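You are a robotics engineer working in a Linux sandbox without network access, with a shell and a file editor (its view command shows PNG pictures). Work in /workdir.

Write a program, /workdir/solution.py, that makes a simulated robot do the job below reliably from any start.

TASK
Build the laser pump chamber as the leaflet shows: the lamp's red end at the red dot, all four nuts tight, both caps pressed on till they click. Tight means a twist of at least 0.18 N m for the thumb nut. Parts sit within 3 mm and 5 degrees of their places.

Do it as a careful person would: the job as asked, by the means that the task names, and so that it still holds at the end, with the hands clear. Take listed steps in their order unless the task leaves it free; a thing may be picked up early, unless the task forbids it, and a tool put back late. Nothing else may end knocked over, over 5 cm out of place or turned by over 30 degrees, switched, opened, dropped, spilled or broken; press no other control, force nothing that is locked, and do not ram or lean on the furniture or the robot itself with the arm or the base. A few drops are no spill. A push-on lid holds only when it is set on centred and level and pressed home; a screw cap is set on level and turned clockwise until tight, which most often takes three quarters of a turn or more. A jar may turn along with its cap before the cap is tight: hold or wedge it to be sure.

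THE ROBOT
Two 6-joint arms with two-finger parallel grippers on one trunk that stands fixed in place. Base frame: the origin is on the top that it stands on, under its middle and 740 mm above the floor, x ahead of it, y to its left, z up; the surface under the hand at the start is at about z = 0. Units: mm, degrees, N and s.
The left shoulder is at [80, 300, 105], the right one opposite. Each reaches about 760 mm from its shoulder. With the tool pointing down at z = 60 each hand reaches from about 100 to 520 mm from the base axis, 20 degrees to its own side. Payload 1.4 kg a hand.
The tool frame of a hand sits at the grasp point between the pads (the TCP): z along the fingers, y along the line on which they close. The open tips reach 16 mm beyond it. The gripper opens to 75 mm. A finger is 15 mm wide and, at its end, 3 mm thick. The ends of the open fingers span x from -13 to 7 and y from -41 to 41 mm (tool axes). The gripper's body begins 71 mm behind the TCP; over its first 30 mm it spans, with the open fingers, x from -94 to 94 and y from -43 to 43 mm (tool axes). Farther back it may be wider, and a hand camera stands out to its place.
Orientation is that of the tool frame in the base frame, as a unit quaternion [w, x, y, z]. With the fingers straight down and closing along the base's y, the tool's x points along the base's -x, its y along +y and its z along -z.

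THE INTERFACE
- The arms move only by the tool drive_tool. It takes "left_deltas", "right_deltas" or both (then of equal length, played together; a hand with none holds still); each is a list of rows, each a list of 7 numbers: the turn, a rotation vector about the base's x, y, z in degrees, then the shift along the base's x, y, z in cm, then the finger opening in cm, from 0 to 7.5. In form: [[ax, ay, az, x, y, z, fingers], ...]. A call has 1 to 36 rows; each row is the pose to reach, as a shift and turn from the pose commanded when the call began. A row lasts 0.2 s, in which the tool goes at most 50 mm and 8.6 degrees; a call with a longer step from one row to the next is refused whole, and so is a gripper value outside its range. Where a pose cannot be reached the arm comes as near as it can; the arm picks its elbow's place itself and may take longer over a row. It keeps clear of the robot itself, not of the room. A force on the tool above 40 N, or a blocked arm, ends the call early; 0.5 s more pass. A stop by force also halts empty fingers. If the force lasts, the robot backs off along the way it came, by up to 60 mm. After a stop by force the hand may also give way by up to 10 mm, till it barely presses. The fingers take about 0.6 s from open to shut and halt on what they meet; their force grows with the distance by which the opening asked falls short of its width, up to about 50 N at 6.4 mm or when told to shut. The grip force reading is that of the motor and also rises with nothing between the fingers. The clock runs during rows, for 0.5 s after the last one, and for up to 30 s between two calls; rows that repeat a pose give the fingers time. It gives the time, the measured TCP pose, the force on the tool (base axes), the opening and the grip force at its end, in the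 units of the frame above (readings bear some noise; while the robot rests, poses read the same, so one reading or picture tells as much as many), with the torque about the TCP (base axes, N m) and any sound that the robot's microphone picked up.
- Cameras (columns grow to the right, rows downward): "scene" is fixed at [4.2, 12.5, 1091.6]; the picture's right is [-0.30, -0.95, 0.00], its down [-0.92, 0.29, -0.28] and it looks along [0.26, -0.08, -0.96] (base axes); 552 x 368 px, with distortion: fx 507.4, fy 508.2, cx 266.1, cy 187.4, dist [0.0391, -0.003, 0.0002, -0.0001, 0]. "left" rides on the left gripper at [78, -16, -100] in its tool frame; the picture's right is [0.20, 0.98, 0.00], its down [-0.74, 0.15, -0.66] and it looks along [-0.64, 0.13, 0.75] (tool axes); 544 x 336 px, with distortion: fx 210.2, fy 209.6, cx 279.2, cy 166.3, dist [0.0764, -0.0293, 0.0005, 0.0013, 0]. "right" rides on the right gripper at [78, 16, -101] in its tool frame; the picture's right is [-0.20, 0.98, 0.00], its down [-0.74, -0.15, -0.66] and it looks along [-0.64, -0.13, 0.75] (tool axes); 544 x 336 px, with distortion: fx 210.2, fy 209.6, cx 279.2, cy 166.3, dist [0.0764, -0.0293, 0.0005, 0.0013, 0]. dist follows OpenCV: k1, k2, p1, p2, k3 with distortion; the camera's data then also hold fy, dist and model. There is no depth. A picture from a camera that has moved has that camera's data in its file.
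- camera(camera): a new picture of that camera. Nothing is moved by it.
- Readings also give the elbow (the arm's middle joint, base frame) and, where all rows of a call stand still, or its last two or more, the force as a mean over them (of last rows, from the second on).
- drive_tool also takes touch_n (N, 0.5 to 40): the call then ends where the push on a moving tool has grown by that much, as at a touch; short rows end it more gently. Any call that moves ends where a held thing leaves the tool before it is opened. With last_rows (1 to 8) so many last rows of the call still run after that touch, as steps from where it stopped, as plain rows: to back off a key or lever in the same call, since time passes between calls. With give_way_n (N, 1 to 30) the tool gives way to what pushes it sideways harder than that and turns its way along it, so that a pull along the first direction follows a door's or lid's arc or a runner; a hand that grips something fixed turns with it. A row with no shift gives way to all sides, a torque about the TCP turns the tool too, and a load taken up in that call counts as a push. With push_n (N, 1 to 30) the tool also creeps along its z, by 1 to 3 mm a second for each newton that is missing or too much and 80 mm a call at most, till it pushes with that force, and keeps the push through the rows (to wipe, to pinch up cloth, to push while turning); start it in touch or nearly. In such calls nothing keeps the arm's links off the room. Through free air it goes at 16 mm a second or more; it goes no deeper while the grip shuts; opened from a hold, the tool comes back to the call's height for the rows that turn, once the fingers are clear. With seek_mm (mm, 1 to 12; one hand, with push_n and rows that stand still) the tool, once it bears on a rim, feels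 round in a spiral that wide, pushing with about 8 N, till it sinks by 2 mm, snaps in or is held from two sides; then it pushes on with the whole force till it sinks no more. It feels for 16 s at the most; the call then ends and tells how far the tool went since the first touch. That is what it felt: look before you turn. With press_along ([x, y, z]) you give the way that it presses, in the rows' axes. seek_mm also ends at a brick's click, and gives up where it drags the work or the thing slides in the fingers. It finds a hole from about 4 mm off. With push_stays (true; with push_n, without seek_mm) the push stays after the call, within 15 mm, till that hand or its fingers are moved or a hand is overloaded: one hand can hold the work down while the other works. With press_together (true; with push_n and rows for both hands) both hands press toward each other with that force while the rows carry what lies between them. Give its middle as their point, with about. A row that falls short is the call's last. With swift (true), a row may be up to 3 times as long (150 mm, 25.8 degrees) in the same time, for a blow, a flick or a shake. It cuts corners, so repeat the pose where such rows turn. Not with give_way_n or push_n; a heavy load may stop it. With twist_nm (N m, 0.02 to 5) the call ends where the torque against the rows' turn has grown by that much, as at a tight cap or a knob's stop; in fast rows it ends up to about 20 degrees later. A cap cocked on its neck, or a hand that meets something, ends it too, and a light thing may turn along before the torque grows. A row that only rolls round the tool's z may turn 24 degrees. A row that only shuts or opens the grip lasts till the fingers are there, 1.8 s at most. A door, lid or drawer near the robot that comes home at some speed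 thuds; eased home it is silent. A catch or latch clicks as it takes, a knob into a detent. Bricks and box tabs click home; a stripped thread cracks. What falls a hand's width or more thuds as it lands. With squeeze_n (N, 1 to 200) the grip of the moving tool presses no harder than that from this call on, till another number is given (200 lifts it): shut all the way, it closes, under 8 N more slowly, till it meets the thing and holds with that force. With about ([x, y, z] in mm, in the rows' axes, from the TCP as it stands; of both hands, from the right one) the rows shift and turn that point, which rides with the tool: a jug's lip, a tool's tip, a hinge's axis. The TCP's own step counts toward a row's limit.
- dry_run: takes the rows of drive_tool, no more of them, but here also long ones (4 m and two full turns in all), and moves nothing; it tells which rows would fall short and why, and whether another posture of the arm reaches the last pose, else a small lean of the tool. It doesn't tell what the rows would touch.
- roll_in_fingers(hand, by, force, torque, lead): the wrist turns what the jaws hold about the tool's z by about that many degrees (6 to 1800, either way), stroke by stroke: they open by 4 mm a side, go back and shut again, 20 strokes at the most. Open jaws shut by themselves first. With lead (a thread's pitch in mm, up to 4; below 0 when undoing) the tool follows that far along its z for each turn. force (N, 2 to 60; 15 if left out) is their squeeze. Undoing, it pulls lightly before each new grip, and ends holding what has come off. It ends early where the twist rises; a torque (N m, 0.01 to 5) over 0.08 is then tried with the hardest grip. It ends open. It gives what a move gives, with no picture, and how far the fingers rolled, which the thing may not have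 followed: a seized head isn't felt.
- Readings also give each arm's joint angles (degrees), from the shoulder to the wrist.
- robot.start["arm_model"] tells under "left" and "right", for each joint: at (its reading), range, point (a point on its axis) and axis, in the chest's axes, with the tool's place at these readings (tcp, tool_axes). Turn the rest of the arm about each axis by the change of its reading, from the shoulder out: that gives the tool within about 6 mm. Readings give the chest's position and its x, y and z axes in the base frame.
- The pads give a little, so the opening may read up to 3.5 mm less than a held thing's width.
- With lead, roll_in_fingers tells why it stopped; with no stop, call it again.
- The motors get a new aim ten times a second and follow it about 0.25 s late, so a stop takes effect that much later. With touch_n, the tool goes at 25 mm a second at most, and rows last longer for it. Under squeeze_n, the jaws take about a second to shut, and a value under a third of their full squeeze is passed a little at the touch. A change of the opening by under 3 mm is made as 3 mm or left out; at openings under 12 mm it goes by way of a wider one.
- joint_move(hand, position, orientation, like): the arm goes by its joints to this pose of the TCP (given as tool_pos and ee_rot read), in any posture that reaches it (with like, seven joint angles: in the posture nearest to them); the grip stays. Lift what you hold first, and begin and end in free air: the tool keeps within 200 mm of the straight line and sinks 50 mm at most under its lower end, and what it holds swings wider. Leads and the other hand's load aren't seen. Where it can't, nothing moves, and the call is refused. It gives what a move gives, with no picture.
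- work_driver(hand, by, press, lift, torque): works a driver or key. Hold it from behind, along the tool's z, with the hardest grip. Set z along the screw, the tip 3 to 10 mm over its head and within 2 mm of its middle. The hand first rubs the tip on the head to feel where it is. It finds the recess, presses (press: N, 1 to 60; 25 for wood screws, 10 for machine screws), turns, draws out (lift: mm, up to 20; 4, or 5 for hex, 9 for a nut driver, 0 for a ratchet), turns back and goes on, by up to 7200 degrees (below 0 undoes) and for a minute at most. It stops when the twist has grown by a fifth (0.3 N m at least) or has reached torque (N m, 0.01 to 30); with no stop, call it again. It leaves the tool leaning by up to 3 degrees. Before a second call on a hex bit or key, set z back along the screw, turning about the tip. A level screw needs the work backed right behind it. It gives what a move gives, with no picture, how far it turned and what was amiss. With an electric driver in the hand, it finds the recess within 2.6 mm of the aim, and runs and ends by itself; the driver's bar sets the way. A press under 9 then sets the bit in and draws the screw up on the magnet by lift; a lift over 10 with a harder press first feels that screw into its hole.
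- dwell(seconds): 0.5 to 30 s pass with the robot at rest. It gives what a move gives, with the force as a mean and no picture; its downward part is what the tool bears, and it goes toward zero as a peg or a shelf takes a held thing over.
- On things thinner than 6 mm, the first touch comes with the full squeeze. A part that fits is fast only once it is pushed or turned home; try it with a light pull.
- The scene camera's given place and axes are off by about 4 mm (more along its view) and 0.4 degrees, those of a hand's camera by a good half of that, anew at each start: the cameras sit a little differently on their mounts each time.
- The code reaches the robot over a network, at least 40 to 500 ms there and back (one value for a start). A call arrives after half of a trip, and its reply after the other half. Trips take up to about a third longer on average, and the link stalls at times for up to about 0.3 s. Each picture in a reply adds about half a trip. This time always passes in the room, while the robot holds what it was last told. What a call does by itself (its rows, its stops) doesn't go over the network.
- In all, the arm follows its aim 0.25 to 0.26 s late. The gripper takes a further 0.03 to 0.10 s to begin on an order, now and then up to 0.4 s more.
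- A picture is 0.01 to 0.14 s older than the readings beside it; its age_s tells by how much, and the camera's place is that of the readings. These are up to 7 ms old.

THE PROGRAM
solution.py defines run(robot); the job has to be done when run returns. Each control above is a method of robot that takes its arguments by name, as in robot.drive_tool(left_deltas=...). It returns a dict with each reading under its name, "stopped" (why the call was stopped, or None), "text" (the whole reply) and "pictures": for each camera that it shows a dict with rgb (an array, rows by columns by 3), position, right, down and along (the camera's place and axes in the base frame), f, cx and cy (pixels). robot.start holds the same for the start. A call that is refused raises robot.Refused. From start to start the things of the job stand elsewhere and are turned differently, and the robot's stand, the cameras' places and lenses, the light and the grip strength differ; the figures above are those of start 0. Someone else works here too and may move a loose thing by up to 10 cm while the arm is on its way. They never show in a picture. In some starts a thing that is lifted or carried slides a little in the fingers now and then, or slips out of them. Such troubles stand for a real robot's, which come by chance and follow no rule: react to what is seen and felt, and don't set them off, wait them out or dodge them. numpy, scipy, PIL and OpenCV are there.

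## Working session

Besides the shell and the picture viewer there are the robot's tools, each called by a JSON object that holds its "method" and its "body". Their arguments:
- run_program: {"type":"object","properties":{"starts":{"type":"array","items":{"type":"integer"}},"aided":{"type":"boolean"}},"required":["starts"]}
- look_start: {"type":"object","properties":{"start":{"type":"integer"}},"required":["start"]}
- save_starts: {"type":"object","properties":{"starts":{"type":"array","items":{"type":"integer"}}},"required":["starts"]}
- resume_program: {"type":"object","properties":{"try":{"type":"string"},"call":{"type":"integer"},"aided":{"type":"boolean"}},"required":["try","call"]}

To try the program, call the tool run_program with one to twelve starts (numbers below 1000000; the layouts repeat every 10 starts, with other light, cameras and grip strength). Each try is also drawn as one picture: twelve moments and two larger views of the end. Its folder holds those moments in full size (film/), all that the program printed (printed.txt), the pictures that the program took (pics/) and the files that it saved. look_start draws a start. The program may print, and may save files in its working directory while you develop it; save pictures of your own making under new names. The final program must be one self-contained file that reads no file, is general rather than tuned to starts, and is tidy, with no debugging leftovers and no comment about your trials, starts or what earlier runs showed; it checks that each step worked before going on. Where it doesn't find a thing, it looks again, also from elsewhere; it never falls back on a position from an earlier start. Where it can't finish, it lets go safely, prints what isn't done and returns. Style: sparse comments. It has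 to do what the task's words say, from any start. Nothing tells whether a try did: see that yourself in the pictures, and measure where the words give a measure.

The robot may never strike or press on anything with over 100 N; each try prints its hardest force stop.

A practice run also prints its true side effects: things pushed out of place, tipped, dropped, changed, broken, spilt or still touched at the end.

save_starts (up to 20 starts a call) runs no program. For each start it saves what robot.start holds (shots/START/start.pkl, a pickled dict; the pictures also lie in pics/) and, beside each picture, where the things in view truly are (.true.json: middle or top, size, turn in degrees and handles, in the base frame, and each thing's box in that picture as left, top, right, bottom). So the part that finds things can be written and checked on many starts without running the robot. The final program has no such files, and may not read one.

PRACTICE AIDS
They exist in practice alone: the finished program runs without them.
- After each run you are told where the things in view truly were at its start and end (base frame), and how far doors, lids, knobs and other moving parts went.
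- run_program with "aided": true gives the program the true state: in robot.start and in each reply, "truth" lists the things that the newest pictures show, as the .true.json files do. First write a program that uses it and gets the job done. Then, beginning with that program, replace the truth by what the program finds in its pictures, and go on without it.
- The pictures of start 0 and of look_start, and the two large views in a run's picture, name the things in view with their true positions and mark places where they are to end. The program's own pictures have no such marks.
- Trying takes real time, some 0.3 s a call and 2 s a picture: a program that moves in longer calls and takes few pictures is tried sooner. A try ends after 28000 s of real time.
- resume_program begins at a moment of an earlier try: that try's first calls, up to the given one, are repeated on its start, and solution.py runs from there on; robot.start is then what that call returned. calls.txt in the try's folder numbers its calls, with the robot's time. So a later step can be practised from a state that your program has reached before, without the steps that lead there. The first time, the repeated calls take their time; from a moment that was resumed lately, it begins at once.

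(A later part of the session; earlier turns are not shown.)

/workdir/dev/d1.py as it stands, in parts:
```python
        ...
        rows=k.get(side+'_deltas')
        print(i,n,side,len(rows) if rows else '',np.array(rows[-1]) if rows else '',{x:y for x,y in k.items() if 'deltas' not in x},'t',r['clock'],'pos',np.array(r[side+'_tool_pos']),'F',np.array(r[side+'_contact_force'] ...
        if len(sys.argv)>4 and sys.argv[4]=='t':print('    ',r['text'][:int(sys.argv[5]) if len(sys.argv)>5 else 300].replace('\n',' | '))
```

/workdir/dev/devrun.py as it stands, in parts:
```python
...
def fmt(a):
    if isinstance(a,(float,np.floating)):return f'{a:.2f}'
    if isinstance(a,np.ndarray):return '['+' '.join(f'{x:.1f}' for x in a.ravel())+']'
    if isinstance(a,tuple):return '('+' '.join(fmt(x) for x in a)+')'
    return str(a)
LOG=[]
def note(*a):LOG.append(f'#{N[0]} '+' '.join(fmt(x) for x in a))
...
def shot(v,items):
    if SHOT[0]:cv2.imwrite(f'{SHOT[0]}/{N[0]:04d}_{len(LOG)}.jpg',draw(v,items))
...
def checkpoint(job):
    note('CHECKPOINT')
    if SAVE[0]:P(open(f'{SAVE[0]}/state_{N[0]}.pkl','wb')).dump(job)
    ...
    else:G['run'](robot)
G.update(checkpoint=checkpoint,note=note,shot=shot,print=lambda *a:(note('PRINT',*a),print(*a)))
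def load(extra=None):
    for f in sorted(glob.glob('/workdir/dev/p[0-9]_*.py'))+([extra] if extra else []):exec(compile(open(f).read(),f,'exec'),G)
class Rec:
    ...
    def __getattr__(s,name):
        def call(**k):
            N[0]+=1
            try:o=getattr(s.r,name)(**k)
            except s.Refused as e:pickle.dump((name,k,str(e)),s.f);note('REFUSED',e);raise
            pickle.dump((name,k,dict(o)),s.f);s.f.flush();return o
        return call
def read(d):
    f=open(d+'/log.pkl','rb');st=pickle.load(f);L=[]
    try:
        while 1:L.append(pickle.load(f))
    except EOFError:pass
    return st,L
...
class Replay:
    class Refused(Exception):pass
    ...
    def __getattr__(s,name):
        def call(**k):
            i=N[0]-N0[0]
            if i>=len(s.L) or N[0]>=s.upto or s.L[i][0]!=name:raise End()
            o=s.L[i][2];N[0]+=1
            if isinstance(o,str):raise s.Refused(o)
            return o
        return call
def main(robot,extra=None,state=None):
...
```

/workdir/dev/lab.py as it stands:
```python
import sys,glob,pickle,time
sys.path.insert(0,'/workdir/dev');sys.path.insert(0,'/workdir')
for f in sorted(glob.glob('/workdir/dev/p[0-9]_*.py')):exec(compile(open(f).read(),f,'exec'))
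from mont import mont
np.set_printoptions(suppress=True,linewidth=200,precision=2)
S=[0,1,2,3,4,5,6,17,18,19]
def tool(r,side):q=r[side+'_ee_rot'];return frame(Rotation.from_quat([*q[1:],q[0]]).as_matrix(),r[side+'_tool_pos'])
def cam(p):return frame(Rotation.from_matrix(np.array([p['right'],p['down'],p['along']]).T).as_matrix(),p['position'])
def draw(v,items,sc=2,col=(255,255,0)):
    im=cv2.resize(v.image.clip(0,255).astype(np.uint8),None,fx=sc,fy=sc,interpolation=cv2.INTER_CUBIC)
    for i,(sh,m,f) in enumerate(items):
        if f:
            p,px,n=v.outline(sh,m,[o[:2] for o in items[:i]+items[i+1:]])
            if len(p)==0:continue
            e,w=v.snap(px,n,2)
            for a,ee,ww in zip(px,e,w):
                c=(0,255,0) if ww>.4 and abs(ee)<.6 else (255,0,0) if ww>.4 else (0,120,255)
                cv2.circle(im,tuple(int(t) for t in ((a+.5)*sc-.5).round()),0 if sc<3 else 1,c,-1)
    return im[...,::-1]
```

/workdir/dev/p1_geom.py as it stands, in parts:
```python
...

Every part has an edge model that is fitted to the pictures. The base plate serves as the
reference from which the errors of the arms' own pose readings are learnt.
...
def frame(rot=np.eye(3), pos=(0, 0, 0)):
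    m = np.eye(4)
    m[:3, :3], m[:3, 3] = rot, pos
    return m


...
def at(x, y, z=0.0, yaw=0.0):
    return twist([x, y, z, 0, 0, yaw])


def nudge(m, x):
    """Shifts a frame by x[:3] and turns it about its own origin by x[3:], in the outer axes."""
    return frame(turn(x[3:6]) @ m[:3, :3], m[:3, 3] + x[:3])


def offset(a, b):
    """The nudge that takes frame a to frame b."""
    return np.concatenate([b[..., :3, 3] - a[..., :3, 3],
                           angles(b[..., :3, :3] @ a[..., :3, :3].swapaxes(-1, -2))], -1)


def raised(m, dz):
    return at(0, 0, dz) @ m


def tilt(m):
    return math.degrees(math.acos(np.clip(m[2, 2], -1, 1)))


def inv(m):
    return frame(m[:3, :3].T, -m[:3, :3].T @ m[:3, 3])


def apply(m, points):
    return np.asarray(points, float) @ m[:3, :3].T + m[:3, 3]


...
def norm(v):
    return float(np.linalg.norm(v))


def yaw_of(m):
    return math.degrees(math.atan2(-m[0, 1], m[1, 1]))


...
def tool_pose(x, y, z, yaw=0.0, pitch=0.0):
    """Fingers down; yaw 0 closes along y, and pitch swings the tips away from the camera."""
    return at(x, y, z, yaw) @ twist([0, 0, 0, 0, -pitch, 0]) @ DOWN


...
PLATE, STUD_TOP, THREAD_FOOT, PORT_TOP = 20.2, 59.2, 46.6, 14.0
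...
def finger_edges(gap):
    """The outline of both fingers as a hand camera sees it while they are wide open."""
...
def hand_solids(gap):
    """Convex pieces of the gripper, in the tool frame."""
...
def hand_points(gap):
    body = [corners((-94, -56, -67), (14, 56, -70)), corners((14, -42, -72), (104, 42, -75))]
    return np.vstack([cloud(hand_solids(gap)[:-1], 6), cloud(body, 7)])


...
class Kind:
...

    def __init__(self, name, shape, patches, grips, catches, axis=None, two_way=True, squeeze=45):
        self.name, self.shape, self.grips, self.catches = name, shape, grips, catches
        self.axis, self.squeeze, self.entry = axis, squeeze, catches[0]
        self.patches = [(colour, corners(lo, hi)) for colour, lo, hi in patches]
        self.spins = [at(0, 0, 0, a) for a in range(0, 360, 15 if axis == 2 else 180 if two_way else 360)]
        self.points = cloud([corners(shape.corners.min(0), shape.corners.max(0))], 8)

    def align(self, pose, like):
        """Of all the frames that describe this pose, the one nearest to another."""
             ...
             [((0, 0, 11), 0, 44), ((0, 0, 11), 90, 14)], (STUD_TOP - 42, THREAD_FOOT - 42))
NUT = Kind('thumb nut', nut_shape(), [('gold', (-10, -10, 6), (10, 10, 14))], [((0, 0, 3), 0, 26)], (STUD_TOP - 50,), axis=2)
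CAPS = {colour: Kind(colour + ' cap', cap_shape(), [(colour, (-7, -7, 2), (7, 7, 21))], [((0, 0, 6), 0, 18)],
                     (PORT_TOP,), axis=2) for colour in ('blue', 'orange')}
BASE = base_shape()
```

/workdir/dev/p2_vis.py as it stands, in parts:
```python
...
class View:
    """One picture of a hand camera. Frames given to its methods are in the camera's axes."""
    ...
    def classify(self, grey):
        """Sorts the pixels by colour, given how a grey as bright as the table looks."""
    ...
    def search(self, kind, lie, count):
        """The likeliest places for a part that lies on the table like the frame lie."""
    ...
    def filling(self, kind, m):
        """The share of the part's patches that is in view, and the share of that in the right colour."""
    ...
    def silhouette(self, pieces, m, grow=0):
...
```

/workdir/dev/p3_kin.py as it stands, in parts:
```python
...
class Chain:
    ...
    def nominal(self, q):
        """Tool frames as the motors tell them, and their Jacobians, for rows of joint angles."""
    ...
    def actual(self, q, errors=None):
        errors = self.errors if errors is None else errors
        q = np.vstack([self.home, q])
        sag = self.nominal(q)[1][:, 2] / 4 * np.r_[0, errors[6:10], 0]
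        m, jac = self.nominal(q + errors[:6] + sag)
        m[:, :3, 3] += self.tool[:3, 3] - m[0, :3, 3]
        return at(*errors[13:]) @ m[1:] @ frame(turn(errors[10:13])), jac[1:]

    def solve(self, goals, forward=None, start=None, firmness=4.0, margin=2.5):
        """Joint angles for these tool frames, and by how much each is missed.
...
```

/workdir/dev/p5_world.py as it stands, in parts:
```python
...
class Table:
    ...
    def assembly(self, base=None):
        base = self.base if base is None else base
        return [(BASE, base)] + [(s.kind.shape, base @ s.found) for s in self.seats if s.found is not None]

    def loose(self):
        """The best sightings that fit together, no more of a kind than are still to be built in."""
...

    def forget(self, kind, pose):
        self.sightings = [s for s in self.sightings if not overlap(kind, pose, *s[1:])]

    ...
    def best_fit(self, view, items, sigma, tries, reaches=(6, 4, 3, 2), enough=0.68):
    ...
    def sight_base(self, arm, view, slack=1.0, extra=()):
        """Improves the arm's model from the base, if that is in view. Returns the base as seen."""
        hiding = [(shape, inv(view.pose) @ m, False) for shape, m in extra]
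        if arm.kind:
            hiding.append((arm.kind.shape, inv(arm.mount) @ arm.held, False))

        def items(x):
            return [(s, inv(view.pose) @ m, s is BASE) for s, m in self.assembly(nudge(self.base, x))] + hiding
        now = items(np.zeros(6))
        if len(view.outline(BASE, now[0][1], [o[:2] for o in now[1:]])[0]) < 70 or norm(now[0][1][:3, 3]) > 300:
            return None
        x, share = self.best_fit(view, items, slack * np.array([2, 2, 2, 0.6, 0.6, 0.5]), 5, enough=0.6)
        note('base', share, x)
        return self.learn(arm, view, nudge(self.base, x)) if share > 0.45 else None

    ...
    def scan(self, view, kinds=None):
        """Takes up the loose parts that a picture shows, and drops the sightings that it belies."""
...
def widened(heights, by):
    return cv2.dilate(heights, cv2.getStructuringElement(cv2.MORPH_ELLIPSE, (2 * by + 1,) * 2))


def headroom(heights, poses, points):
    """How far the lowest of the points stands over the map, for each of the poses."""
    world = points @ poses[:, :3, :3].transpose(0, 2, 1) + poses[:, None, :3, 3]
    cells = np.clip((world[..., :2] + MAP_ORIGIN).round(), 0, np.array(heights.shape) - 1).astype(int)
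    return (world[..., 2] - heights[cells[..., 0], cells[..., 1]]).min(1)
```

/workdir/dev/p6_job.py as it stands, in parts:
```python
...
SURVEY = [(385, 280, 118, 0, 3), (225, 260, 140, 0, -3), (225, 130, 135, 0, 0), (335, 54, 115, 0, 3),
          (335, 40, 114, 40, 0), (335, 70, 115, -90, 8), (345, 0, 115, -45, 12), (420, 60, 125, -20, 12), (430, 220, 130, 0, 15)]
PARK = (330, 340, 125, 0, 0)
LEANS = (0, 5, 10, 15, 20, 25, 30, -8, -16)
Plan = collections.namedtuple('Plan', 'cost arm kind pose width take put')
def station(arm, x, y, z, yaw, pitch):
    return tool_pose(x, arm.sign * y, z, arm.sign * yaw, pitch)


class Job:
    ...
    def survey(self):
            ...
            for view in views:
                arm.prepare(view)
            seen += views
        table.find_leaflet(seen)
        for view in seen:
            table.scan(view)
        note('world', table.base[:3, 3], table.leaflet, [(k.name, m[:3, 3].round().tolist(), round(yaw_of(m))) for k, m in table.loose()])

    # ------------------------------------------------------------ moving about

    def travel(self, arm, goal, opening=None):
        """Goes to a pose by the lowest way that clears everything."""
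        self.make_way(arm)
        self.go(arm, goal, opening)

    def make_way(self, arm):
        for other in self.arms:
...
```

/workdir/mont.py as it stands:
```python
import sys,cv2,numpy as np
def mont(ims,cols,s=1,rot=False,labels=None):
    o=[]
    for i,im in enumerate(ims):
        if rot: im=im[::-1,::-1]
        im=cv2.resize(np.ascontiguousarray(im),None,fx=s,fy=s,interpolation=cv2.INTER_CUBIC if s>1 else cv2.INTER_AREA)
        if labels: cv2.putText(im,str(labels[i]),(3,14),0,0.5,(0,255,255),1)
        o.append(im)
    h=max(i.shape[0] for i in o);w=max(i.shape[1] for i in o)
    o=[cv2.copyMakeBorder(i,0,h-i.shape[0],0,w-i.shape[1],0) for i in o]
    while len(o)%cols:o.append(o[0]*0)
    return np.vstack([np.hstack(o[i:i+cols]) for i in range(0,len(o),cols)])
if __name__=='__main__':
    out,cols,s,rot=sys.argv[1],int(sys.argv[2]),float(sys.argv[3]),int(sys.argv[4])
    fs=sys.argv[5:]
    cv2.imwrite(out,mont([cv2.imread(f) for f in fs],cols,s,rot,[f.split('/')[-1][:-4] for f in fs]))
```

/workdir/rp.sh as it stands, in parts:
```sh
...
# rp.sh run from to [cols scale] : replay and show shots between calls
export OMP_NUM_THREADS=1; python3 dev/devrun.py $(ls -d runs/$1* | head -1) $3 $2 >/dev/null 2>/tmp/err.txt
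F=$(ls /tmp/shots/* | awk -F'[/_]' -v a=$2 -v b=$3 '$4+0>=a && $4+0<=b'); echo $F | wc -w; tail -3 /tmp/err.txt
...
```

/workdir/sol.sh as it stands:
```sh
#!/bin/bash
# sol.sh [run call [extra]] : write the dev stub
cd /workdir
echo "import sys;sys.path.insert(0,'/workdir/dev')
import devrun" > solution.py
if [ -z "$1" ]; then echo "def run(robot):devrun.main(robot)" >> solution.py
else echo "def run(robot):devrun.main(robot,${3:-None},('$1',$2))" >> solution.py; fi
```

{"method": "run_program", "body": {"starts": [0,18], "aided": true}}

```text
start 0: the program ran to its end; ended at 465 s after 188 calls; force stops 0; side effects: none; picture: runs/018_start0/film.png
truly, at the start (base frame, mm): tube saddle middle [202.0, -166.0, 12.0], turned -84.0 degrees; tube clamp middle [298.0, -282.0, 9.0], turned -78.0 degrees; tube saddle middle [279.0, -215.0, 12.0], turned -84.0 degrees; tube clamp middle [265.0, -351.0, 9.0], turned -87.0 degrees; flat reflector middle [442.0, 209.0, 7.0], turned -14.0 degrees; arched reflector middle [441.0, 345.0, 15.0], turned -6.0 degrees; laser rod middle [331.0, 272.0, 20.0], turned -111.0 degrees; arc lamp middle [286.0, 289.0, 20.0], turned -111.0 degrees; chamber cover middle [449.0, -284.0, 13.0], turned -91.0 degrees; thumb nut middle [451.0, 44.0, 8.0], turned -65.0 degrees; thumb nut middle [485.0, -23.0, 8.0], turned -90.0 degrees; thumb nut middle [365.0, -160.0, 8.0], turned -78.0 degrees; thumb nut middle [422.0, -155.0, 8.0], turned -119.0 degrees; blue port cap middle [448.0, 90.0, 11.0], turned -98.0 degrees; orange port cap middle [443.0, 134.0, 11.0], turned -112.0 degrees; tube rest middle [309.0, 281.0, 10.0], turned -111.0 degrees
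truly, at the end (base frame, mm): tube saddle middle [202.0, -166.0, 12.0], turned -84.0 degrees; tube clamp middle [298.0, -282.0, 9.0], turned -78.0 degrees; tube saddle middle [279.0, -215.0, 12.0], turned -84.0 degrees; tube clamp middle [265.0, -351.0, 9.0], turned -87.0 degrees; flat reflector middle [442.0, 209.0, 7.0], turned -14.0 degrees; arched reflector middle [441.0, 345.0, 15.0], turned -6.0 degrees; laser rod middle [331.0, 272.0, 20.0], turned -111.0 degrees; arc lamp middle [286.0, 289.0, 20.0], turned -111.0 degrees; chamber cover middle [449.0, -284.0, 13.0], turned -91.0 degrees; thumb nut middle [451.0, 44.0, 8.0], turned -65.0 degrees; thumb nut middle [485.0, -23.0, 8.0], turned -90.0 degrees; thumb nut middle [365.0, -160.0, 8.0], turned -78.0 degrees; thumb nut middle [422.0, -155.0, 8.0], turned -119.0 degrees; blue port cap middle [448.0, 90.0, 11.0], turned -98.0 degrees; orange port cap middle [443.0, 134.0, 11.0], turned -112.0 degrees; tube rest middle [309.0, 281.0, 10.0], turned -111.0 degrees

start 18: the program ran to its end; ended at 498 s after 188 calls; force stops 0; side effects: none; picture: runs/018_start18/film.png
truly, at the start (base frame, mm): tube saddle middle [206.0, -105.0, 12.0], turned -109.0 degrees; tube clamp middle [349.0, -267.0, 9.0], turned -113.0 degrees; tube saddle middle [235.0, -182.0, 12.0], turned -101.0 degrees; tube clamp middle [335.0, -345.0, 9.0], turned -122.0 degrees; flat reflector middle [449.0, 198.0, 7.0], turned 28.0 degrees; arched reflector middle [461.0, 327.0, 15.0], turned 5.0 degrees; laser rod middle [339.0, 270.0, 20.0], turned -104.0 degrees; arc lamp middle [292.0, 281.0, 20.0], turned -104.0 degrees; chamber cover middle [471.0, -267.0, 13.0], turned -90.0 degrees; thumb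 nut middle [496.0, 6.0, 8.0], turned -105.0 degrees; thumb nut middle [437.0, -11.0, 8.0], turned -92.0 degrees; thumb nut middle [468.0, -58.0, 8.0], turned -82.0 degrees; thumb nut middle [353.0, -170.0, 8.0], turned -58.0 degrees; blue port cap middle [434.0, 41.0, 11.0], turned -105.0 degrees; orange port cap middle [442.0, 112.0, 11.0], turned -99.0 degrees; tube rest middle [316.0, 275.0, 10.0], turned -104.0 degrees
truly, at the end (base frame, mm): tube saddle middle [206.0, -105.0, 12.0], turned -109.0 degrees; tube clamp middle [349.0, -267.0, 9.0], turned -113.0 degrees; tube saddle middle [235.0, -182.0, 12.0], turned -101.0 degrees; tube clamp middle [335.0, -345.0, 9.0], turned -122.0 degrees; flat reflector middle [449.0, 198.0, 7.0], turned 28.0 degrees; arched reflector middle [461.0, 327.0, 15.0], turned 5.0 degrees; laser rod middle [339.0, 270.0, 20.0], turned -104.0 degrees; arc lamp middle [292.0, 281.0, 20.0], turned -104.0 degrees; chamber cover middle [471.0, -267.0, 13.0], turned -90.0 degrees; thumb nut middle [496.0, 6.0, 8.0], turned -105.0 degrees; thumb nut middle [437.0, -11.0, 8.0], turned -92.0 degrees; thumb nut middle [468.0, -58.0, 8.0], turned -82.0 degrees; thumb nut middle [353.0, -170.0, 8.0], turned -58.0 degrees; blue port cap middle [434.0, 41.0, 11.0], turned -105.0 degrees; orange port cap middle [442.0, 112.0, 11.0], turned -99.0 degrees; tube rest middle [316.0, 275.0, 10.0], turned -104.0 degrees
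```

```bash
cd /workdir && cat runs/018_start0/notes.txt | cut -c1-200; head -4 runs/018_start18/notes.txt
```

```text
#9 right [100.0 150.0 100.0 14.0 12.0 8.0] [-0.0 2.9 3.2 2.7 -1.3 -0.1] [-1.4 -0.5 -2.1 0.1 -0.2 -0.5] [0.9 0.9 12.1] None
#18 right [100.0 150.0 100.0 14.0 12.0 8.0] [-0.0 2.9 2.5 -2.2 3.0 -0.0] [1.4 -0.6 -2.1 -0.2 -0.6 -0.3] [0.8 1.3 12.7] None
#27 right [85.5 142.5 100.2 13.2 15.5 9.8] [-0.0 3.1 2.8 -0.1 0.6 -0.0] [0.2 -0.3 -1.9 0.2 -0.4 0.0] [0.3 -0.8 12.8] None
#36 right [96.6 137.9 104.4 14.6 18.3 6.4] [-0.0 3.2 2.8 0.9 -0.2 -0.1] [-1.0 -0.8 -1.9 0.1 0.0 0.0] [0.9 1.1 12.7] None
#45 right [113.8 171.3 90.2 10.1 12.4 8.2] [-0.0 2.6 3.3 1.1 0.4 -0.1] [-0.3 -0.6 -1.9 0.1 -0.2 -0.2] [1.6 1.6 11.6] None
#54 right [98.6 124.2 98.1 14.3 12.1 7.2] [-0.0 3.6 3.0 0.7 0.5 -0.1] [-1.3 -1.3 -2.1 -0.0 0.0 0.0] [-0.1 0.1 14.5] None
#63 right [106.6 127.4 115.8 12.7 14.3 6.5] [-0.0 3.5 2.6 1.2 -0.1 -0.1] [-0.7 -1.3 -1.8 -0.6 0.4 0.1] [0.6 0.4 12.1] None
#72 right [77.9 140.9 101.1 14.8 9.9 6.4] [-0.0 3.1 3.0 1.5 -1.4 -0.1] [-2.5 -0.7 -1.9 0.1 0.5 0.2] [-0.2 1.2 12.4] None
#81 right [104.8 174.6 71.9 14.7 15.3 7.5] [-0.0 2.5 3.7 -1.3 1.3 -0.0] [-0.7 -0.7 -1.6 0.5 -0.4 0.0] [0.9 1.4 13.6] None
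#90 right [105.2 179.4 93.3 10.4 11.7 7.3] [-0.0 2.5 3.2 1.5 0.4 -0.1] [-1.0 -1.8 -1.9 -0.2 -0.1 -0.1] [1.7 1.5 11.7] None
#103 left [100.0 150.0 100.0 14.0 12.0 8.0] [0.0 3.0 3.1 2.2 -0.3 -0.1] [-0.5 -0.3 -2.6 -0.1 0.2 0.1] [1.3 -1.1 13.0] None
#112 left [100.0 150.0 100.0 14.0 12.0 8.0] [0.0 3.0 3.0 1.6 -0.0 -0.1] [-0.7 0.5 -2.5 0.1 0.2 0.2] [1.0 -0.8 14.3] None
#121 left [75.2 160.3 87.8 16.6 11.7 9.1] [0.0 2.8 3.2 -0.1 1.5 -0.1] [-0.9 2.2 -2.1 0.4 -0.0 0.1] [2.1 -1.5 12.6] None
#130 left [83.9 110.8 142.0 13.7 10.5 8.2] [0.0 4.0 2.1 0.9 0.6 -0.1] [0.8 1.1 -2.7 0.8 -0.0 0.2] [0.4 -1.4 14.2] None
#139 left [100.7 150.4 86.7 15.4 9.8 9.1] [0.0 2.9 3.4 1.0 -0.2 -0.1] [-1.2 -0.1 -2.7 -0.3 0.1 0.1] [0.1 0.1 13.5] None
#148 left [61.1 169.7 166.5 11.5 9.3 9.0] [0.0 2.6 1.8 1.3 -0.4 -0.1] [-1.3 -0.4 -2.0 -0.0 0.5 0.1] [0.9 -0.6 11.5] None
#157 left [93.3 166.8 92.2 14.8 11.6 6.8] [0.0 2.7 3.0 -0.8 1.4 -0.1] [-1.0 1.3 -2.0 -0.0 -0.1 -0.0] [0.8 -1.6 11.2] None
#166 left [100.1 119.8 80.4 18.7 11.9 7.9] [0.0 3.7 3.7 0.7 -0.1 -0.1] [-1.2 0.7 -2.7 -0.2 0.0 0.2] [0.9 -0.2 15.9] None
#175 left [95.5 163.3 105.8 11.1 14.2 7.1] [0.0 2.7 2.6 -0.5 1.8 -0.1] [0.1 1.0 -2.0 0.1 -0.4 0.3] [1.4 -0.8 10.9] None
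#184 left [153.3 125.3 92.5 19.4 9.5 8.3] [0.0 3.5 2.9 -0.8 3.9 -0.1] [0.4 1.5 -2.8 0.4 -0.3 0.2] [-0.4 0.9 12.4] None
#188 cpu 1.32
#9 right [100.0 150.0 100.0 14.0 12.0 8.0] [-0.0 3.0 3.2 2.8 -1.3 -0.1] [-1.6 -1.3 -2.0 -0.1 0.3 0.1] [1.2 0.8 13.1] None
#18 right [100.0 150.0 100.0 14.0 12.0 8.0] [-0.0 2.9 2.6 -2.2 3.0 -0.1] [0.5 -1.4 -2.0 -0.4 -0.3 -0.1] [0.7 1.8 12.2] None
#27 right [85.5 142.5 100.2 13.2 15.5 9.8] [-0.0 3.1 2.8 -0.2 0.6 -0.0] [-0.9 -0.5 -1.8 0.2 0.0 0.2] [-1.7 -1.1 12.8] None
#36 right [96.6 137.9 104.4 14.6 18.3 6.4] [-0.0 3.2 2.8 1.0 -0.2 -0.1] [-0.4 -1.9 -1.5 -0.4 -0.1 -0.0] [0.4 0.9 13.7] None
```

```bash
cd /workdir && cat > /tmp/k3.py <<'E'
exec(open('/workdir/dev/lab.py').read())
for s in (0,18):
  D=pickle.load(open(f'runs/018_start{s}/k.pkl','rb'))
  for side in ('right','left'):
    d=[x for x in D if x[0]==side]
    def res(x):
        K=np.exp(x);R=[]
        for _,q,dq,q1,F,jac,_ in d:
            J=np.degrees(jac[:3])/1000;lag=q+dq-q1
            A=np.vstack([np.degrees(J.T/K[:,None])/.2,np.diag([1/3,1/3,1/.7])]);b=np.r_[-lag/.2,F*[1/3,1/3,1/.7]]
            f=np.linalg.lstsq(A,b,rcond=None)[0];R+=list(A@f-b)
        return np.r_[R,(x-np.log([80,100,80,10,10,8]))/.5]
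    r=least_squares(res,np.log([80,100,80,10,10,8]));print(s,side,np.exp(r.x),r.fun.std())
E
OMP_NUM_THREADS=1 python3 /tmp/k3.py
```

```text
0 right [91.96 86.92 88.34 11.12  8.6   8.69] 0.6722159559216405
0 left [98.59 93.05 85.97 13.3   8.59  8.67] 0.6314863807083816
18 right [92.35 88.07 85.15  8.09  8.88  8.91] 0.5320898153725426
18 left [104.94  83.62  86.53   7.24   7.89   9.81] 0.5497708539919793
```

```bash
cd /workdir && cp -r dev dev_bak3 && cat > dev/p4_arm.py <<'E'


# ---------------------------------------------------------------- arms

class Retry(Exception):
    """A step went wrong in a way that another go may mend."""


class Arm(Chain):
    """Moves one hand. Poses are where the tool truly is, as far as that has been learnt."""

    STIFFNESS = np.array([85, 85, 85, 10, 9, 9])  # N m per radian
    SWINGS = np.outer(np.repeat([1, -0.75, 0.55, -0.4, 0.25, -0.1, 0], 2), [0.55, 1.2, 1.2, 0.9, 0.7, 0.6])

    def __init__(self, robot, side):
        super().__init__(robot.start, side)
        self.robot, self.side = robot, side
        self.sign = 1 if side == 'left' else -1
        self.q = self.home.copy()
        self.opening, self.clicked = 75.0, False
        self.kind = self.held = self.grey = None
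        self.take(robot.start)
        self.aim = self.read
        picture = robot.start['pictures'][side]
        axes = Rotation.from_matrix(np.array([picture['right'], picture['down'], picture['along']]).T)
        self.mount = inv(self.read) @ frame(axes.as_matrix(), picture['position'])

    def take(self, reply):
        w, x, y, z = reply[self.side + '_ee_rot']
        self.read = frame(Rotation.from_quat([x, y, z, w]).as_matrix(), reply[self.side + '_tool_pos'])
        rough = np.array(reply[self.side + '_joint angles'])[self.joints]
        motors = self.solve([self.read], self.nominal, rough, margin=-20)[0][0]
        self.q = np.clip(self.q, motors - self.PLAY, motors + self.PLAY)
        self.gap, self.torque = reply[self.side + '_finger_gap'], reply[self.side + '_moment'][2]
        self.force = np.array(reply[self.side + '_contact_force'])
        self.stopped, self.short = reply['stopped'], 'out of reach' in reply['text']
        self.clicked |= any(sound in str(reply.get('heard')) for sound in ('snap', 'click'))
        if reply.get('heard') or self.stopped or self.short:
            note('EVENT', reply.get('heard'), str(self.stopped)[:90], self.short)
        if self.stopped or self.short:
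            self.aim = self.read
        if self.kind and self.gap < 4:
            kind, self.kind = self.kind, None
            kind.last_seen = (self.pose @ self.held)[:2, 3]
            raise Retry(f'the {kind.name} slipped out of the fingers')

    @property
    def pose(self):
        return self.actual([self.q])[0][0]

    def call(self, control, deltas, **options):
        rows = [[*map(float, d[3:]), *map(float, d[:3] / 10), self.opening / 10] for d in deltas]
        try:
            return control(**{self.side + '_deltas': rows}, **options)
        except self.robot.Refused as refusal:
            raise Retry(f'a move was refused: {refusal}') from None

    def drive(self, path, in_touch=False, **options):
        """One call. In free air each call makes up for the lag of the last; in touch that would pile up force."""
        lead = self.PLAY * np.tanh(np.diff(np.vstack([self.q, path]), axis=0) / 0.05)
        frames = self.nominal(path + lead)[0]
        deltas = list(offset(self.aim if in_touch else self.read, frames))
        reply = self.call(self.robot.drive_tool, deltas + deltas[-1:], **options)
        self.q, self.aim = path[-1] - 2 * lead[-1], frames[-1]
        self.take(reply)

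    def play(self, path, speed=30, **options):
        """Drives through rows of joint angles at about speed mm a row."""
        path = np.vstack([self.q, path])
        frames = self.nominal(path)[0]
        steps = offset(frames[:-1], frames[1:])
        cost = np.max([np.linalg.norm(steps[:, :3], axis=1) / speed, np.linalg.norm(steps[:, 3:], axis=1) / 6,
                       np.abs(np.diff(path, axis=0)).max(1) / 9], 0)
        done = np.r_[0, np.cumsum(cost + 1e-6)]
        n = math.ceil(done[-1] * 1.25)
        t = np.arange(1, n + 1) / n
        t = done[-1] * (t - 0.24 * np.sin(2 * math.pi * t) / (2 * math.pi))
        rows = np.array([np.interp(t, done, joint) for joint in path.T]).T
        for i in range(0, n, 35):
            self.drive(rows[i:i + 35], **options)
            if self.stopped or self.short:
                break

    def reaches(self, poses):
        """Whether the arm gets through these poses without meeting the robot itself."""
        stops = self.solve(poses, firmness=1)[0]
        path = np.vstack([np.linspace(self.q, stops[0], 8)[1:], stops[1:]])
        return 'meet' not in self.call(self.robot.dry_run, offset(self.read, self.nominal(path)[0]))['text']

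    def near(self, poses):
        return self.solve(poses, start=self.q, firmness=2, margin=1.5)[0]

    def line(self, goal, speed=20, **options):
        """Goes straight to a pose; the tool leans if it has to."""
        start = self.pose
        step = offset(start, goal)
        n = 1 + int(norm(step) / 15)
        self.play(self.near([nudge(start, step * (i + 1) / n) for i in range(n)]), speed, **options)

    def settle(self, goal, within):
        for _ in range(2):
            miss = offset(self.pose, goal)
            if norm(miss[:2]) > within or abs(miss[2]) > 2 * within or norm(miss[3:]) > 1.2 * within:
                self.line(goal)

    def centre(self, goal):
        """Comes to rest at a nearby pose in dying swings, which leaves no joint held off by its friction."""
        self.drive(self.near([goal]) + self.SWINGS)

    def rub(self, pose, widths, heights, heading=0.0):
        """Sweeps to and fro through a pose, in ever other directions, while sinking."""
        t = np.arange(1, 36)
        sweep = np.linspace(*widths, 35) * np.sin(t * math.pi / 3.5)
        z = np.interp(t, (0, 27, 35), heights)
        shifts = np.c_[sweep * np.cos(heading + 0.2 * t), sweep * np.sin(heading + 0.2 * t), z]
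        self.drive(self.near([at(*shift) @ pose for shift in shifts]), in_touch=True)

    def bear(self, pose, forces):
        """Pushes straight down at a pose, a force a row, by loading each joint's spring with its share."""
        q = self.near([pose])
        levers = -np.degrees(self.nominal(q)[1][0, 2]) / 1000
        self.drive(q + np.degrees(np.outer(forces, levers / self.STIFFNESS)), in_touch=True)

    def grip(self, opening, squeeze=200):
        self.opening = float(min(opening, 75))
        self.take(self.call(self.robot.drive_tool, np.zeros((2, 6)), squeeze_n=squeeze))

    def look(self):
        view = View(self.robot.camera(camera=self.side)['pictures'][self.side])
        view.q, view.gap = self.q, self.gap
        if self.grey is not None:
            self.prepare(view)
        return view

    def prepare(self, view):
        view.pose = self.actual([view.q])[0][0] @ self.mount
        view.free &= ~view.silhouette(hand_solids(view.gap), inv(self.mount), 3)
        view.classify(self.grey)

    def find_mount(self, views):
        """Fits the camera's place on the hand to the fingers, which stand out in the mean of the pictures."""
        view = copy.copy(views[0])
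        view.image = np.mean([v.image for v in views], 0)
        fingers = finger_edges(75)
        starts = [(0, 0, 0)] + list(itertools.product((-2.5, 2.5), repeat=3))
        x, share = max((view.fit(lambda x: [(fingers, inv(nudge(self.mount, x)), True)], [2.5] * 3 + [0.15] * 3,
                                 (10, 6, 4, 3, 2, 2), [*s, 0, 0, 0]) for s in starts), key=lambda r: r[1])
        note('mount', share, x)
        if share > 0.6:
            self.mount = nudge(self.mount, x)
E
python3 - <<'E'
def sub(f,a,b):
    s=open(f).read();assert a in s,(f,a);open(f,'w').write(s.replace(a,b))
f='dev/p4_arm.py'
sub(f,"""            kind.last_seen = (self.pose @ self.held)[:2, 3]
            raise Retry(f'the {kind.name} slipped out of the fingers')""","""            raise Retry(f'the {kind.name} slipped out of the fingers', self.pose @ self.held)""")
sub(f,'''    """A step went wrong in a way that another go may mend."""
''','''    """A step went wrong in a way that another go may mend; where is the pose at which a part got lost."""

    def __init__(self, text, where=None):
        super().__init__(text)
        self.where = where
''')
s=open('dev/p6_job.py').read()
head=s[:s.index("    # ------------------------------------------------------------ moving about")]
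body='''    def search(self, kind, where):
        """Looks for a part from one place after another, beginning near where it was lost."""
        stops = [(arm, station(arm, *place)) for arm in self.arms for place in SURVEY + FURTHER]
        if where is not None:
            stops.sort(key=lambda stop: norm(apply(stop[1], (-30, 0, 0))[:2] - where[:2, 3]))
        for arm, pose in stops:
            if self.table.poses(kind):
                return
            self.travel(arm, pose, 75)
            view = arm.look()
            self.table.sight_base(arm, view)
            self.table.scan(view)
            note('search', arm.side, pose[:3, 3], len(self.table.poses(kind)))

    # ------------------------------------------------------------ moving about

    def travel(self, arm, goal, opening=None):
        """Goes to a pose by the lowest way that clears everything."""
        self.make_way(arm)
        self.go(arm, goal, opening)

    def make_way(self, arm):
        for other in self.arms:
            if other is not arm and other.sign * other.pose[1, 3] < 300:
                self.park(other)

    def park(self, arm):
        self.go(arm, station(arm, *PARK))

    def go(self, arm, goal, opening=None):
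        end = arm.solve([goal], firmness=1)[0][0]
        points = hand_points(round(max(arm.gap, opening or 0)))
        if arm.kind:
            points = np.vstack([points, apply(arm.held, arm.kind.points)])
        heights = widened(self.table.heights(floor=28), 11)
        step = offset(arm.pose, goal)
        qs = np.linspace(arm.q, end, 3 + int(norm(step[:3]) / 12 + np.abs(end - arm.q).max() / 5))
        ground = arm.actual(qs)[0]
        lifts = np.zeros(len(qs))
        apart = np.abs(np.subtract.outer(*[np.arange(len(qs))] * 2))
        for _ in range(5):
            path = arm.solve([raised(m, z) for m, z in zip(ground, lifts)], start=qs, firmness=0.5)[0]
            short = 9 - headroom(heights, arm.actual(path)[0], points)
            if short.max() < 1:
                break
            lifts = np.maximum(lifts, (lifts + short - 7 * np.maximum(apart - 2, 0)).max(1))
        rise = arm.solve([raised(ground[0], z) for z in np.linspace(0, lifts[0], 4)[1:]], start=arm.q, firmness=0.5)[0]
        fall = arm.solve([raised(ground[-1], z) for z in np.linspace(lifts[-1], 0, 4)[1:]], start=end, firmness=0.5)[0]
        if opening and lifts[0] > 5:
            arm.play(rise)
            rise = rise[-1:]
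        arm.opening = float(opening or arm.opening)
        arm.play(np.vstack([rise, path, fall]), 32)
        miss = offset(arm.pose, arm.actual([end])[0][0])
        if norm(miss) > 6: note('arrived', miss, arm.force)
        if arm.stopped or norm(miss) > 12:
            raise Retry(f'the {arm.side} arm was held up on its way')

    # ------------------------------------------------------------ planning

    def maps(self, without=None):
        floor = min(0, apply(without[1], without[0].points)[:, 2].min()) if without else 0
        heights = self.table.heights(without, floor)
        return [widened(heights, by) for by in (1, 2, 4, 7)]

    def costs(self, arm, tools, rise, gap, maps):
        """What speaks against each tool pose: joints near their limits, or little room for the hand."""
        body = (tools @ [-22, 0, -70, 1])[:, :2]
        cost = np.maximum(0, 135 - np.linalg.norm(body - arm.points[0, :2], axis=1)) / 6
        for poses in (tools, raised(tools, rise)):
            q, miss = arm.solve(poses)
            margin = np.minimum(q - arm.low, arm.high - q).min(1)
            cost += np.where(miss > 0.2, np.inf, 0.7 * np.maximum(0, 8 - margin) + np.abs(q[:, 5]) / 150)
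        for heights, price in zip(maps, (np.inf, 5, 2, 1)):
            open_ = np.flatnonzero(np.isfinite(cost))
            cost[open_] += np.where(headroom(heights, tools[open_], hand_points(gap)) < 1.5, price, 0)
        return cost

    def plans(self, kind, pose, goal):
        """The ways to take a part from pose to goal."""
        maps = self.maps((kind, pose))
        for arm, (index, (point, yaw, width)) in itertools.product(self.arms, enumerate(kind.grips)):
            leans = [(lean, flip) for lean in LEANS for flip in ((0, 180) if len(kind.spins) == 1 or point[0] else (0,))]
            grasps = np.array([at(*point) @ tool_pose(0, 0, 5.5 * abs(math.sin(math.radians(lean))), yaw + flip, lean)
                               @ at(0, 0, -16) for lean, flip in leans])
            total = np.array([0.15 * abs(lean) + 0.3 * index for lean, _ in leans])
            choice = []
            for place, rise, gap in ((pose, 30, width + 16), (goal, kind.entry + 7, width + 9)):
                tools = place @ np.array(kind.spins) @ grasps[:, None]
                cost = self.costs(arm, tools.reshape(-1, 4, 4), rise, gap, maps).reshape(len(grasps), -1)
                if kind is NUT and place is goal:
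                    stroke = np.maximum.accumulate([np.roll(cost, i, 1) for i in range(12)])
                    cost = stroke[4] + 0.5 * np.isinf(stroke).sum(0)
                total += cost.min(1) + abs(place[1, 3] - 300 * arm.sign) / 200
                choice.append(tools[np.arange(len(tools)), cost.argmin(1)])
            for i in np.flatnonzero(np.isfinite(total)):
                yield Plan(total[i], arm, kind, pose, width, choice[0][i], choice[1][i])

    def choose(self, plans, whim):
        for plan in sorted(plans, key=lambda p: p.cost + whim * self.table.random.random())[:30]:
            self.make_way(plan.arm)
            if plan.arm.reaches([raised(plan.take, 38), plan.take, raised(plan.take, 38), raised(plan.put, 40), plan.put]):
                note('plan', plan.kind.name, plan.cost, plan.arm.side, 180 - tilt(plan.take), (inv(plan.pose) @ plan.take)[:3, 3], yaw_of(plan.take), yaw_of(plan.put))
                return plan
        return None

    # ------------------------------------------------------------ picking

    def refit(self, view, kind, pose, sigma, others=(), tries=4):
        """Fits a part near where it is thought to be. Returns its pose and how well the picture agrees."""
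        camera = inv(view.pose)
        hiding = [(shape, camera @ m, False) for shape, m in others]
        x, share = self.table.best_fit(view, lambda x: [(kind.shape, camera @ nudge(pose, x), True)] + hiding,
                                       np.array(sigma, float), tries)
        seen, right = view.filling(kind, camera @ nudge(pose, x))
        note('refit', kind.name, share, seen, right, x, truth(view, kind, nudge(pose, x)))
        shot(view, [(kind.shape, camera @ nudge(pose, x), True)] + hiding)
        return kind.align(nudge(pose, x), pose), share if right > 0.2 or seen < 0.15 or share > 0.6 else 0

    def pick(self, plan):
        table, arm, kind, pose = self.table, plan.arm, plan.kind, plan.pose
        grasp = inv(pose) @ plan.take
        self.travel(arm, raised(plan.take, 38), min(75, plan.width + 30))
        view = arm.look()
        table.sight_base(arm, view)
        found, share = self.refit(view, kind, pose, [4, 4, 1.5, 0.4, 0.4, 3], table.assembly())
        table.forget(kind, pose)
        if share < 0.4:
            table.scan(view)
            raise Retry(f'the {kind.name} is not where it was', pose)
        arm.opening = float(plan.width + 16)
        arm.line(raised(found @ grasp, 24))
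        arm.line(raised(found @ grasp, 1), touch_n=12)
        miss = offset(arm.pose, found @ grasp)
        pose, share = self.refit(arm.look(), kind, found, [1.5, 1.5, 1, 0.3, 0.3, 1], table.assembly())
        if share < 0.35 or norm(miss) > 8:
            arm.line(raised(arm.pose, 30))
            raise Retry(f'the {kind.name} did not come between the fingers', found)
        arm.settle(pose @ grasp, 0.8)
        arm.grip(0, kind.squeeze)
        note('gripped', miss, offset(arm.pose, pose @ grasp), arm.gap)
        if abs(arm.gap - plan.width + 0.7) > 3:
            arm.grip(plan.width + 16)
            arm.line(raised(arm.pose, 30))
            raise Retry(f'the fingers did not close on the {kind.name}', pose)
        held = inv(arm.pose) @ pose
        arm.kind, arm.held, arm.match = kind, nudge(held, offset(held, inv(grasp)) * [0, 1, 0, 1, 0, 1]), 0
        self.origin = pose
        arm.line(raised(arm.pose, 28))
        self.check_hold(arm, arm.look())

    def check_hold(self, arm, view, others=()):
        """Finds how the part sits in the fingers, where it may have slid."""
        kind, camera = arm.kind, inv(arm.mount)
        hiding = [(shape, inv(view.pose) @ m, False) for shape, m in others]

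        def items(x):
            return [(kind.shape, camera @ nudge(arm.held, x), True)] + hiding
        x, share = self.table.best_fit(view, items, np.array([1, 0.5, 0.7, 0.6, 1.5, 0.6]), 4)
        if share < max(0.5, 0.85 * arm.match):
            slid, better = self.table.best_fit(view, items, np.array([6, 0.5, 6, 0.6, 10, 0.6]), 30, enough=0.7)
            note('  wide', x, share, slid, better)
            if better > share + 0.08:
                x, share = slid, better
        arm.held, arm.match = nudge(arm.held, x), share
        note('hold', kind.name, share, x, arm.gap, truth(view, kind, view.pose @ camera @ arm.held))
        shot(view, items(np.zeros(6)))

    # ------------------------------------------------------------ placing

    def sight_seat(self, arm, local):
        """The tool pose that seats the held part, from one picture of both the part and the base."""
        view = arm.look()
        base = self.table.sight_base(arm, view)
        base = self.table.base if base is None else base
        self.check_hold(arm, view, self.table.assembly(base))
        return base @ arm.kind.align(local, inv(base) @ arm.pose @ arm.held) @ inv(arm.held)

    def lower(self, arm, goal):
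        """Lets the held part down to its seat, and rubs it in where it catches."""
        def height():
            return arm.pose[2, 3] - goal[2, 3]
        depth = arm.kind.depth
        arm.line(raised(goal, arm.kind.entry + 4), 10)
        for level in arm.kind.catches:
            if height() > level - 2.5:
                arm.line(raised(goal, level - 5), 10, in_touch=True, touch_n=12)
                note('  down', level, offset(arm.pose, goal))
            for rubs in range(5):
                if height() < max(level - 3.5, depth + 2.2):
                    break
                if rubs == 4:
                    return False
                arm.rub(raised(goal, height()), (4 + rubs, 4 + rubs), (1.5, -3, -6), rubs)
                note('  rub', level, offset(arm.pose, goal))
        if height() > depth + 6:
            arm.line(raised(goal, depth + 2), 10, in_touch=True, touch_n=12)
        arm.rub(raised(goal, depth), (5, 2), (2, -2, -3.5))
        note('  home', offset(arm.pose, goal))
        return height() < depth + 3

    def is_seated(self, arm, seat):
        miss = offset(arm.pose @ inv(self.sight_seat(arm, seat.local)) @ self.table.base @ seat.local,
                      self.table.base @ seat.local)
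        note('  seated', miss)
        return norm(miss[:2]) < 2 and miss[2] > -2 and norm(miss[3:]) < 3

    def press_on(self, arm, goal):
        """Presses a cap ever harder till it clicks."""
        pose, force = raised(goal, 1), 3
        while not arm.clicked and force < 36 and not arm.stopped:
            arm.bear(pose, np.linspace(force, force + 5.5, 4))
            force += 5.5
            note('  press', force, offset(arm.pose, goal), arm.force)
            pose = nudge(pose, offset(arm.pose, goal) * [0, 0, 0, 1, 1, 0])
        if not arm.stopped:
            arm.bear(pose, np.linspace(force, 0, 4))
        return arm.clicked

    def stroke(self, arm, nut):
        """Tool poses for the longest clockwise turn of the held nut, and which of them is the present one."""
        tools = np.array([nut @ at(0, 0, 0, 7.5 * i) @ inv(arm.held) for i in range(24, -25, -1)])
        blocked = np.flatnonzero(np.isinf(self.costs(arm, tools, 3, 35, self.maps())))
        first, last = max(blocked[blocked < 24], default=-1) + 1, min(blocked[blocked > 24], default=49)
        first = max(first, last - 26)
        return tools[first:last], 24 - first

    def start_thread(self, arm, goal):
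        """Turns a nut into its thread, and tries with a light pull whether it has taken."""
        tools, now = self.stroke(arm, raised(goal @ arm.held, 3))
        note('  window', len(tools), now)
        arm.drive(arm.near(tools[now:]), in_touch=True)
        start = arm.pose
        arm.bear(start, (-3, -6, -9, -9))
        rise = arm.pose[2, 3] - start[2, 3]
        arm.bear(start, (-4, 0))
        note('  pulled', rise)
        return rise < 6

    def tighten(self, arm, tools):
        """Runs the nut down stroke by stroke. Returns the torque that it then took."""
        path = arm.near(tools)
        turned, drag = 0, []
        while turned < 9 * 360:
            arm.grip(35)
            arm.line(tools[-1])
            arm.drive(path[::-1])
            arm.settle(tools[0], 1.5)
            if turned > 6.3 * 360 or drag[-1:] == [None]:
                torque = self.torque_up(arm, path, np.median([0.04] + [d for d in drag[:6] if d is not None]))
                if torque > 0.26:
                    return torque
            arm.grip(0, 28)
            if arm.gap < 20:
                break
            arm.drive(path, in_touch=True, twist_nm=0.15)
            drag.append(None if arm.stopped else arm.torque)
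            turned += 7.5 * np.abs(path - arm.q).max(1).argmin() + 1
            note('  stroke', turned, arm.torque, arm.gap, offset(arm.pose, tools[-1]))
        return 0

    def torque_up(self, arm, path, drag):
        """Twists on slowly with the hardest grip. Returns the torque reached beyond the wrist's own drag."""
        arm.grip(0)
        readings = [0]
        for t in np.arange(0.4, min(4.1, len(path) - 1), 0.4):
            arm.drive(np.array([[np.interp(t, range(len(path)), joint) for joint in path.T]]), in_touch=True)
            readings.append(arm.torque - drag)
            if min(readings[-2:]) > 0.33:
                break
        note('  torque', drag, np.array(readings) * 10)
        arm.line(arm.pose, in_touch=True)
        return np.mean(readings[-2:])

    def let_go(self, arm, rise):
        arm.kind = None
        arm.line(arm.pose, in_touch=True)
        arm.grip(arm.gap + 9)
        arm.line(raised(arm.pose, rise))

    def place(self, arm, seat, tool):
        table, kind = self.table, seat.kind
        goal = table.base @ kind.align(seat.local, inv(table.base) @ tool @ arm.held) @ inv(arm.held)
        hover = raised(goal, kind.entry + 12)
        self.travel(arm, hover)
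        arm.clicked = False
        for _ in range(4):
            arm.centre(hover)
            goal = self.sight_seat(arm, seat.local)
            if np.isinf(self.costs(arm, goal[None], kind.entry, round(arm.gap), self.maps()[:1])[0]):
                note('  BLOCKED', 180 - tilt(goal), goal[2, 3])
            if self.lower(arm, goal) and (self.is_seated(arm, seat) if kind.axis != 2 else
                                          (self.start_thread if kind is NUT else self.press_on)(arm, goal)):
                break
            note('  AGAIN', truth(arm.look(), kind, arm.pose @ arm.held))
            arm.line(raised(arm.pose, hover[2, 3] - arm.pose[2, 3]), 10, in_touch=True)
            arm.line(hover)
        else:
            raise Retry(f'the {kind.name} does not go into its seat')
        seat.found = kind.align(seat.local, inv(table.base) @ arm.pose @ arm.held)
        if kind is NUT:
            arm.kind = None
            tools = self.stroke(arm, raised(goal @ arm.held, 2.5))[0]
            seat.torque = self.tighten(arm, tools)
        self.let_go(arm, kind.entry + 16)
        self.check_seat(arm, seat)

    def check_seat(self, arm, seat):
        table, kind, local = self.table, seat.kind, seat.found
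        view = arm.look()
        base = table.sight_base(arm, view)
        seat.found = None
        pose, share = self.refit(view, kind, (table.base if base is None else base) @ local, [1.5, 1.5, 2, 1, 1, 1],
                                 table.assembly(base))
        note('PLACED', seat.name, share, base is not None, offset(local, inv(table.base if base is None else base) @ pose), truth(view, kind, None))
        seat.found = local

    def put_back(self, arm):
        """Sets the held part down where it came from."""
        goal = self.origin @ inv(arm.held)
        self.travel(arm, raised(goal, 25))
        arm.line(raised(goal, -3), touch_n=8)
        self.table.sightings.append((0.3, arm.kind, self.origin))
        self.let_go(arm, 30)

    def install(self, seat):
        table, kind, where = self.table, seat.kind, None
        for attempt in range(7):
            try:
                for arm in self.arms:
                    if arm.kind:
                        self.put_back(arm)
                self.search(kind, where)
                if not table.poses(kind):
                    print(f'The {kind.name} is nowhere to be seen.')
                    return False
                plan = self.choose([plan for pose in table.poses(kind)
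                                    for plan in self.plans(kind, pose, table.base @ seat.local)], 2 * attempt)
                if plan is None:
                    where = table.poses(kind)[0]
                    table.forget(kind, where)
                    raise Retry(f'the {kind.name} cannot be gripped where it seems to lie', where)
                self.pick(plan)
                self.place(plan.arm, seat, plan.put)
                return True
            except Retry as trouble:
                print(f'Trouble with the {seat.name}: {trouble}.')
                where = trouble.where if trouble.where is not None else where
                if seat.found is not None:
                    return True
        return False

    def work(self):
        if self.table.base is None:
            self.survey()
        for seat in self.table.seats:
            if seat.found is None:
                checkpoint(self)
                if not self.install(seat):
                    break
        for arm in self.arms:
            self.park(arm)
        print('Not done:', [seat.name for seat in self.table.seats if seat.found is None])


def run(robot):
    Job(robot).work()
'''
head=head.replace("PARK = ","FURTHER = [(300, 400, 125, 0, 0), (400, 400, 125, 0, 10), (300, 170, 125, 90, 0), (220, 60, 125, -70, 0), (200, 420, 125, 60, 0)]\nPARK = ")
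open('dev/p6_job.py','w').write(head+body)
f='dev/p1_geom.py'
sub(f,"two_way=True, squeeze=45):","two_way=True, squeeze=45, depth=0):")
sub(f,"self.axis, self.squeeze, self.entry = axis, squeeze, catches[0]","self.axis, self.squeeze, self.entry, self.depth = axis, squeeze, catches[0], depth")
sub(f,"[((0, 0, 3), 0, 26)], (STUD_TOP - 50,), axis=2)","[((0, 0, 3), 0, 26)], (STUD_TOP - 50,),\n           axis=2, depth=5)")
sub(f,"(PORT_TOP,), axis=2)","(PORT_TOP,), axis=2, depth=4)")
sub('dev/p5_world.py',"    def forget(self","    def poses(self, kind):\n        return [pose for k, pose in self.loose() if k is kind]\n\n    def forget(self")
sub('dev/p5_world.py',"        note('base', share, x)\n","        if share < 0.6 or norm(x) > 3: note('base', share, x)\n")
sub('dev/devrun.py',"G.update(checkpoint","""LAST=[None]
NAMES={'saddle':'saddle','clamp':'clamp','flat reflector':'flat','arched reflector':'arched','laser rod':'laser rod','lamp':'lamp','cover':'cover','thumb nut':'thumb nut','blue cap':'blue port','orange cap':'orange port'}
def truth(view,kind,pose):
    T=[t for t in (LAST[0] or []) if NAMES[kind.name] in t['name']]
    if not T:return ''
    p=(view.pose@[0,0,110,1])[:3] if pose is None else (pose@np.r_[(kind.points.min(0)+kind.points.max(0))/2,1])[:3]
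    t=min(T,key=lambda t:np.linalg.norm(t['centre']-p))
    return 'T'+(fmt(np.array(t['centre'])) if pose is None else 'err'+fmt(p-t['centre']))+f"y{t['yaw']:.0f}t{t['tilt']}"
G.update(truth=truth,checkpoint""")
sub('dev/devrun.py',"pickle.dump((name,k,dict(o)),s.f);s.f.flush();return o","pickle.dump((name,k,dict(o)),s.f);s.f.flush();LAST[0]=o.get('truth');open('notes.txt','w').write('\\n'.join(LOG)+'\\n');return o")
sub('dev/devrun.py',"            if isinstance(o,str):raise s.Refused(o)\n","            if isinstance(o,str):raise s.Refused(o)\n            LAST[0]=o.get('truth')\n")
E
./sol.sh; python3 -c "
exec(open('dev/lab.py').read())"
```

```text
(no output)
```

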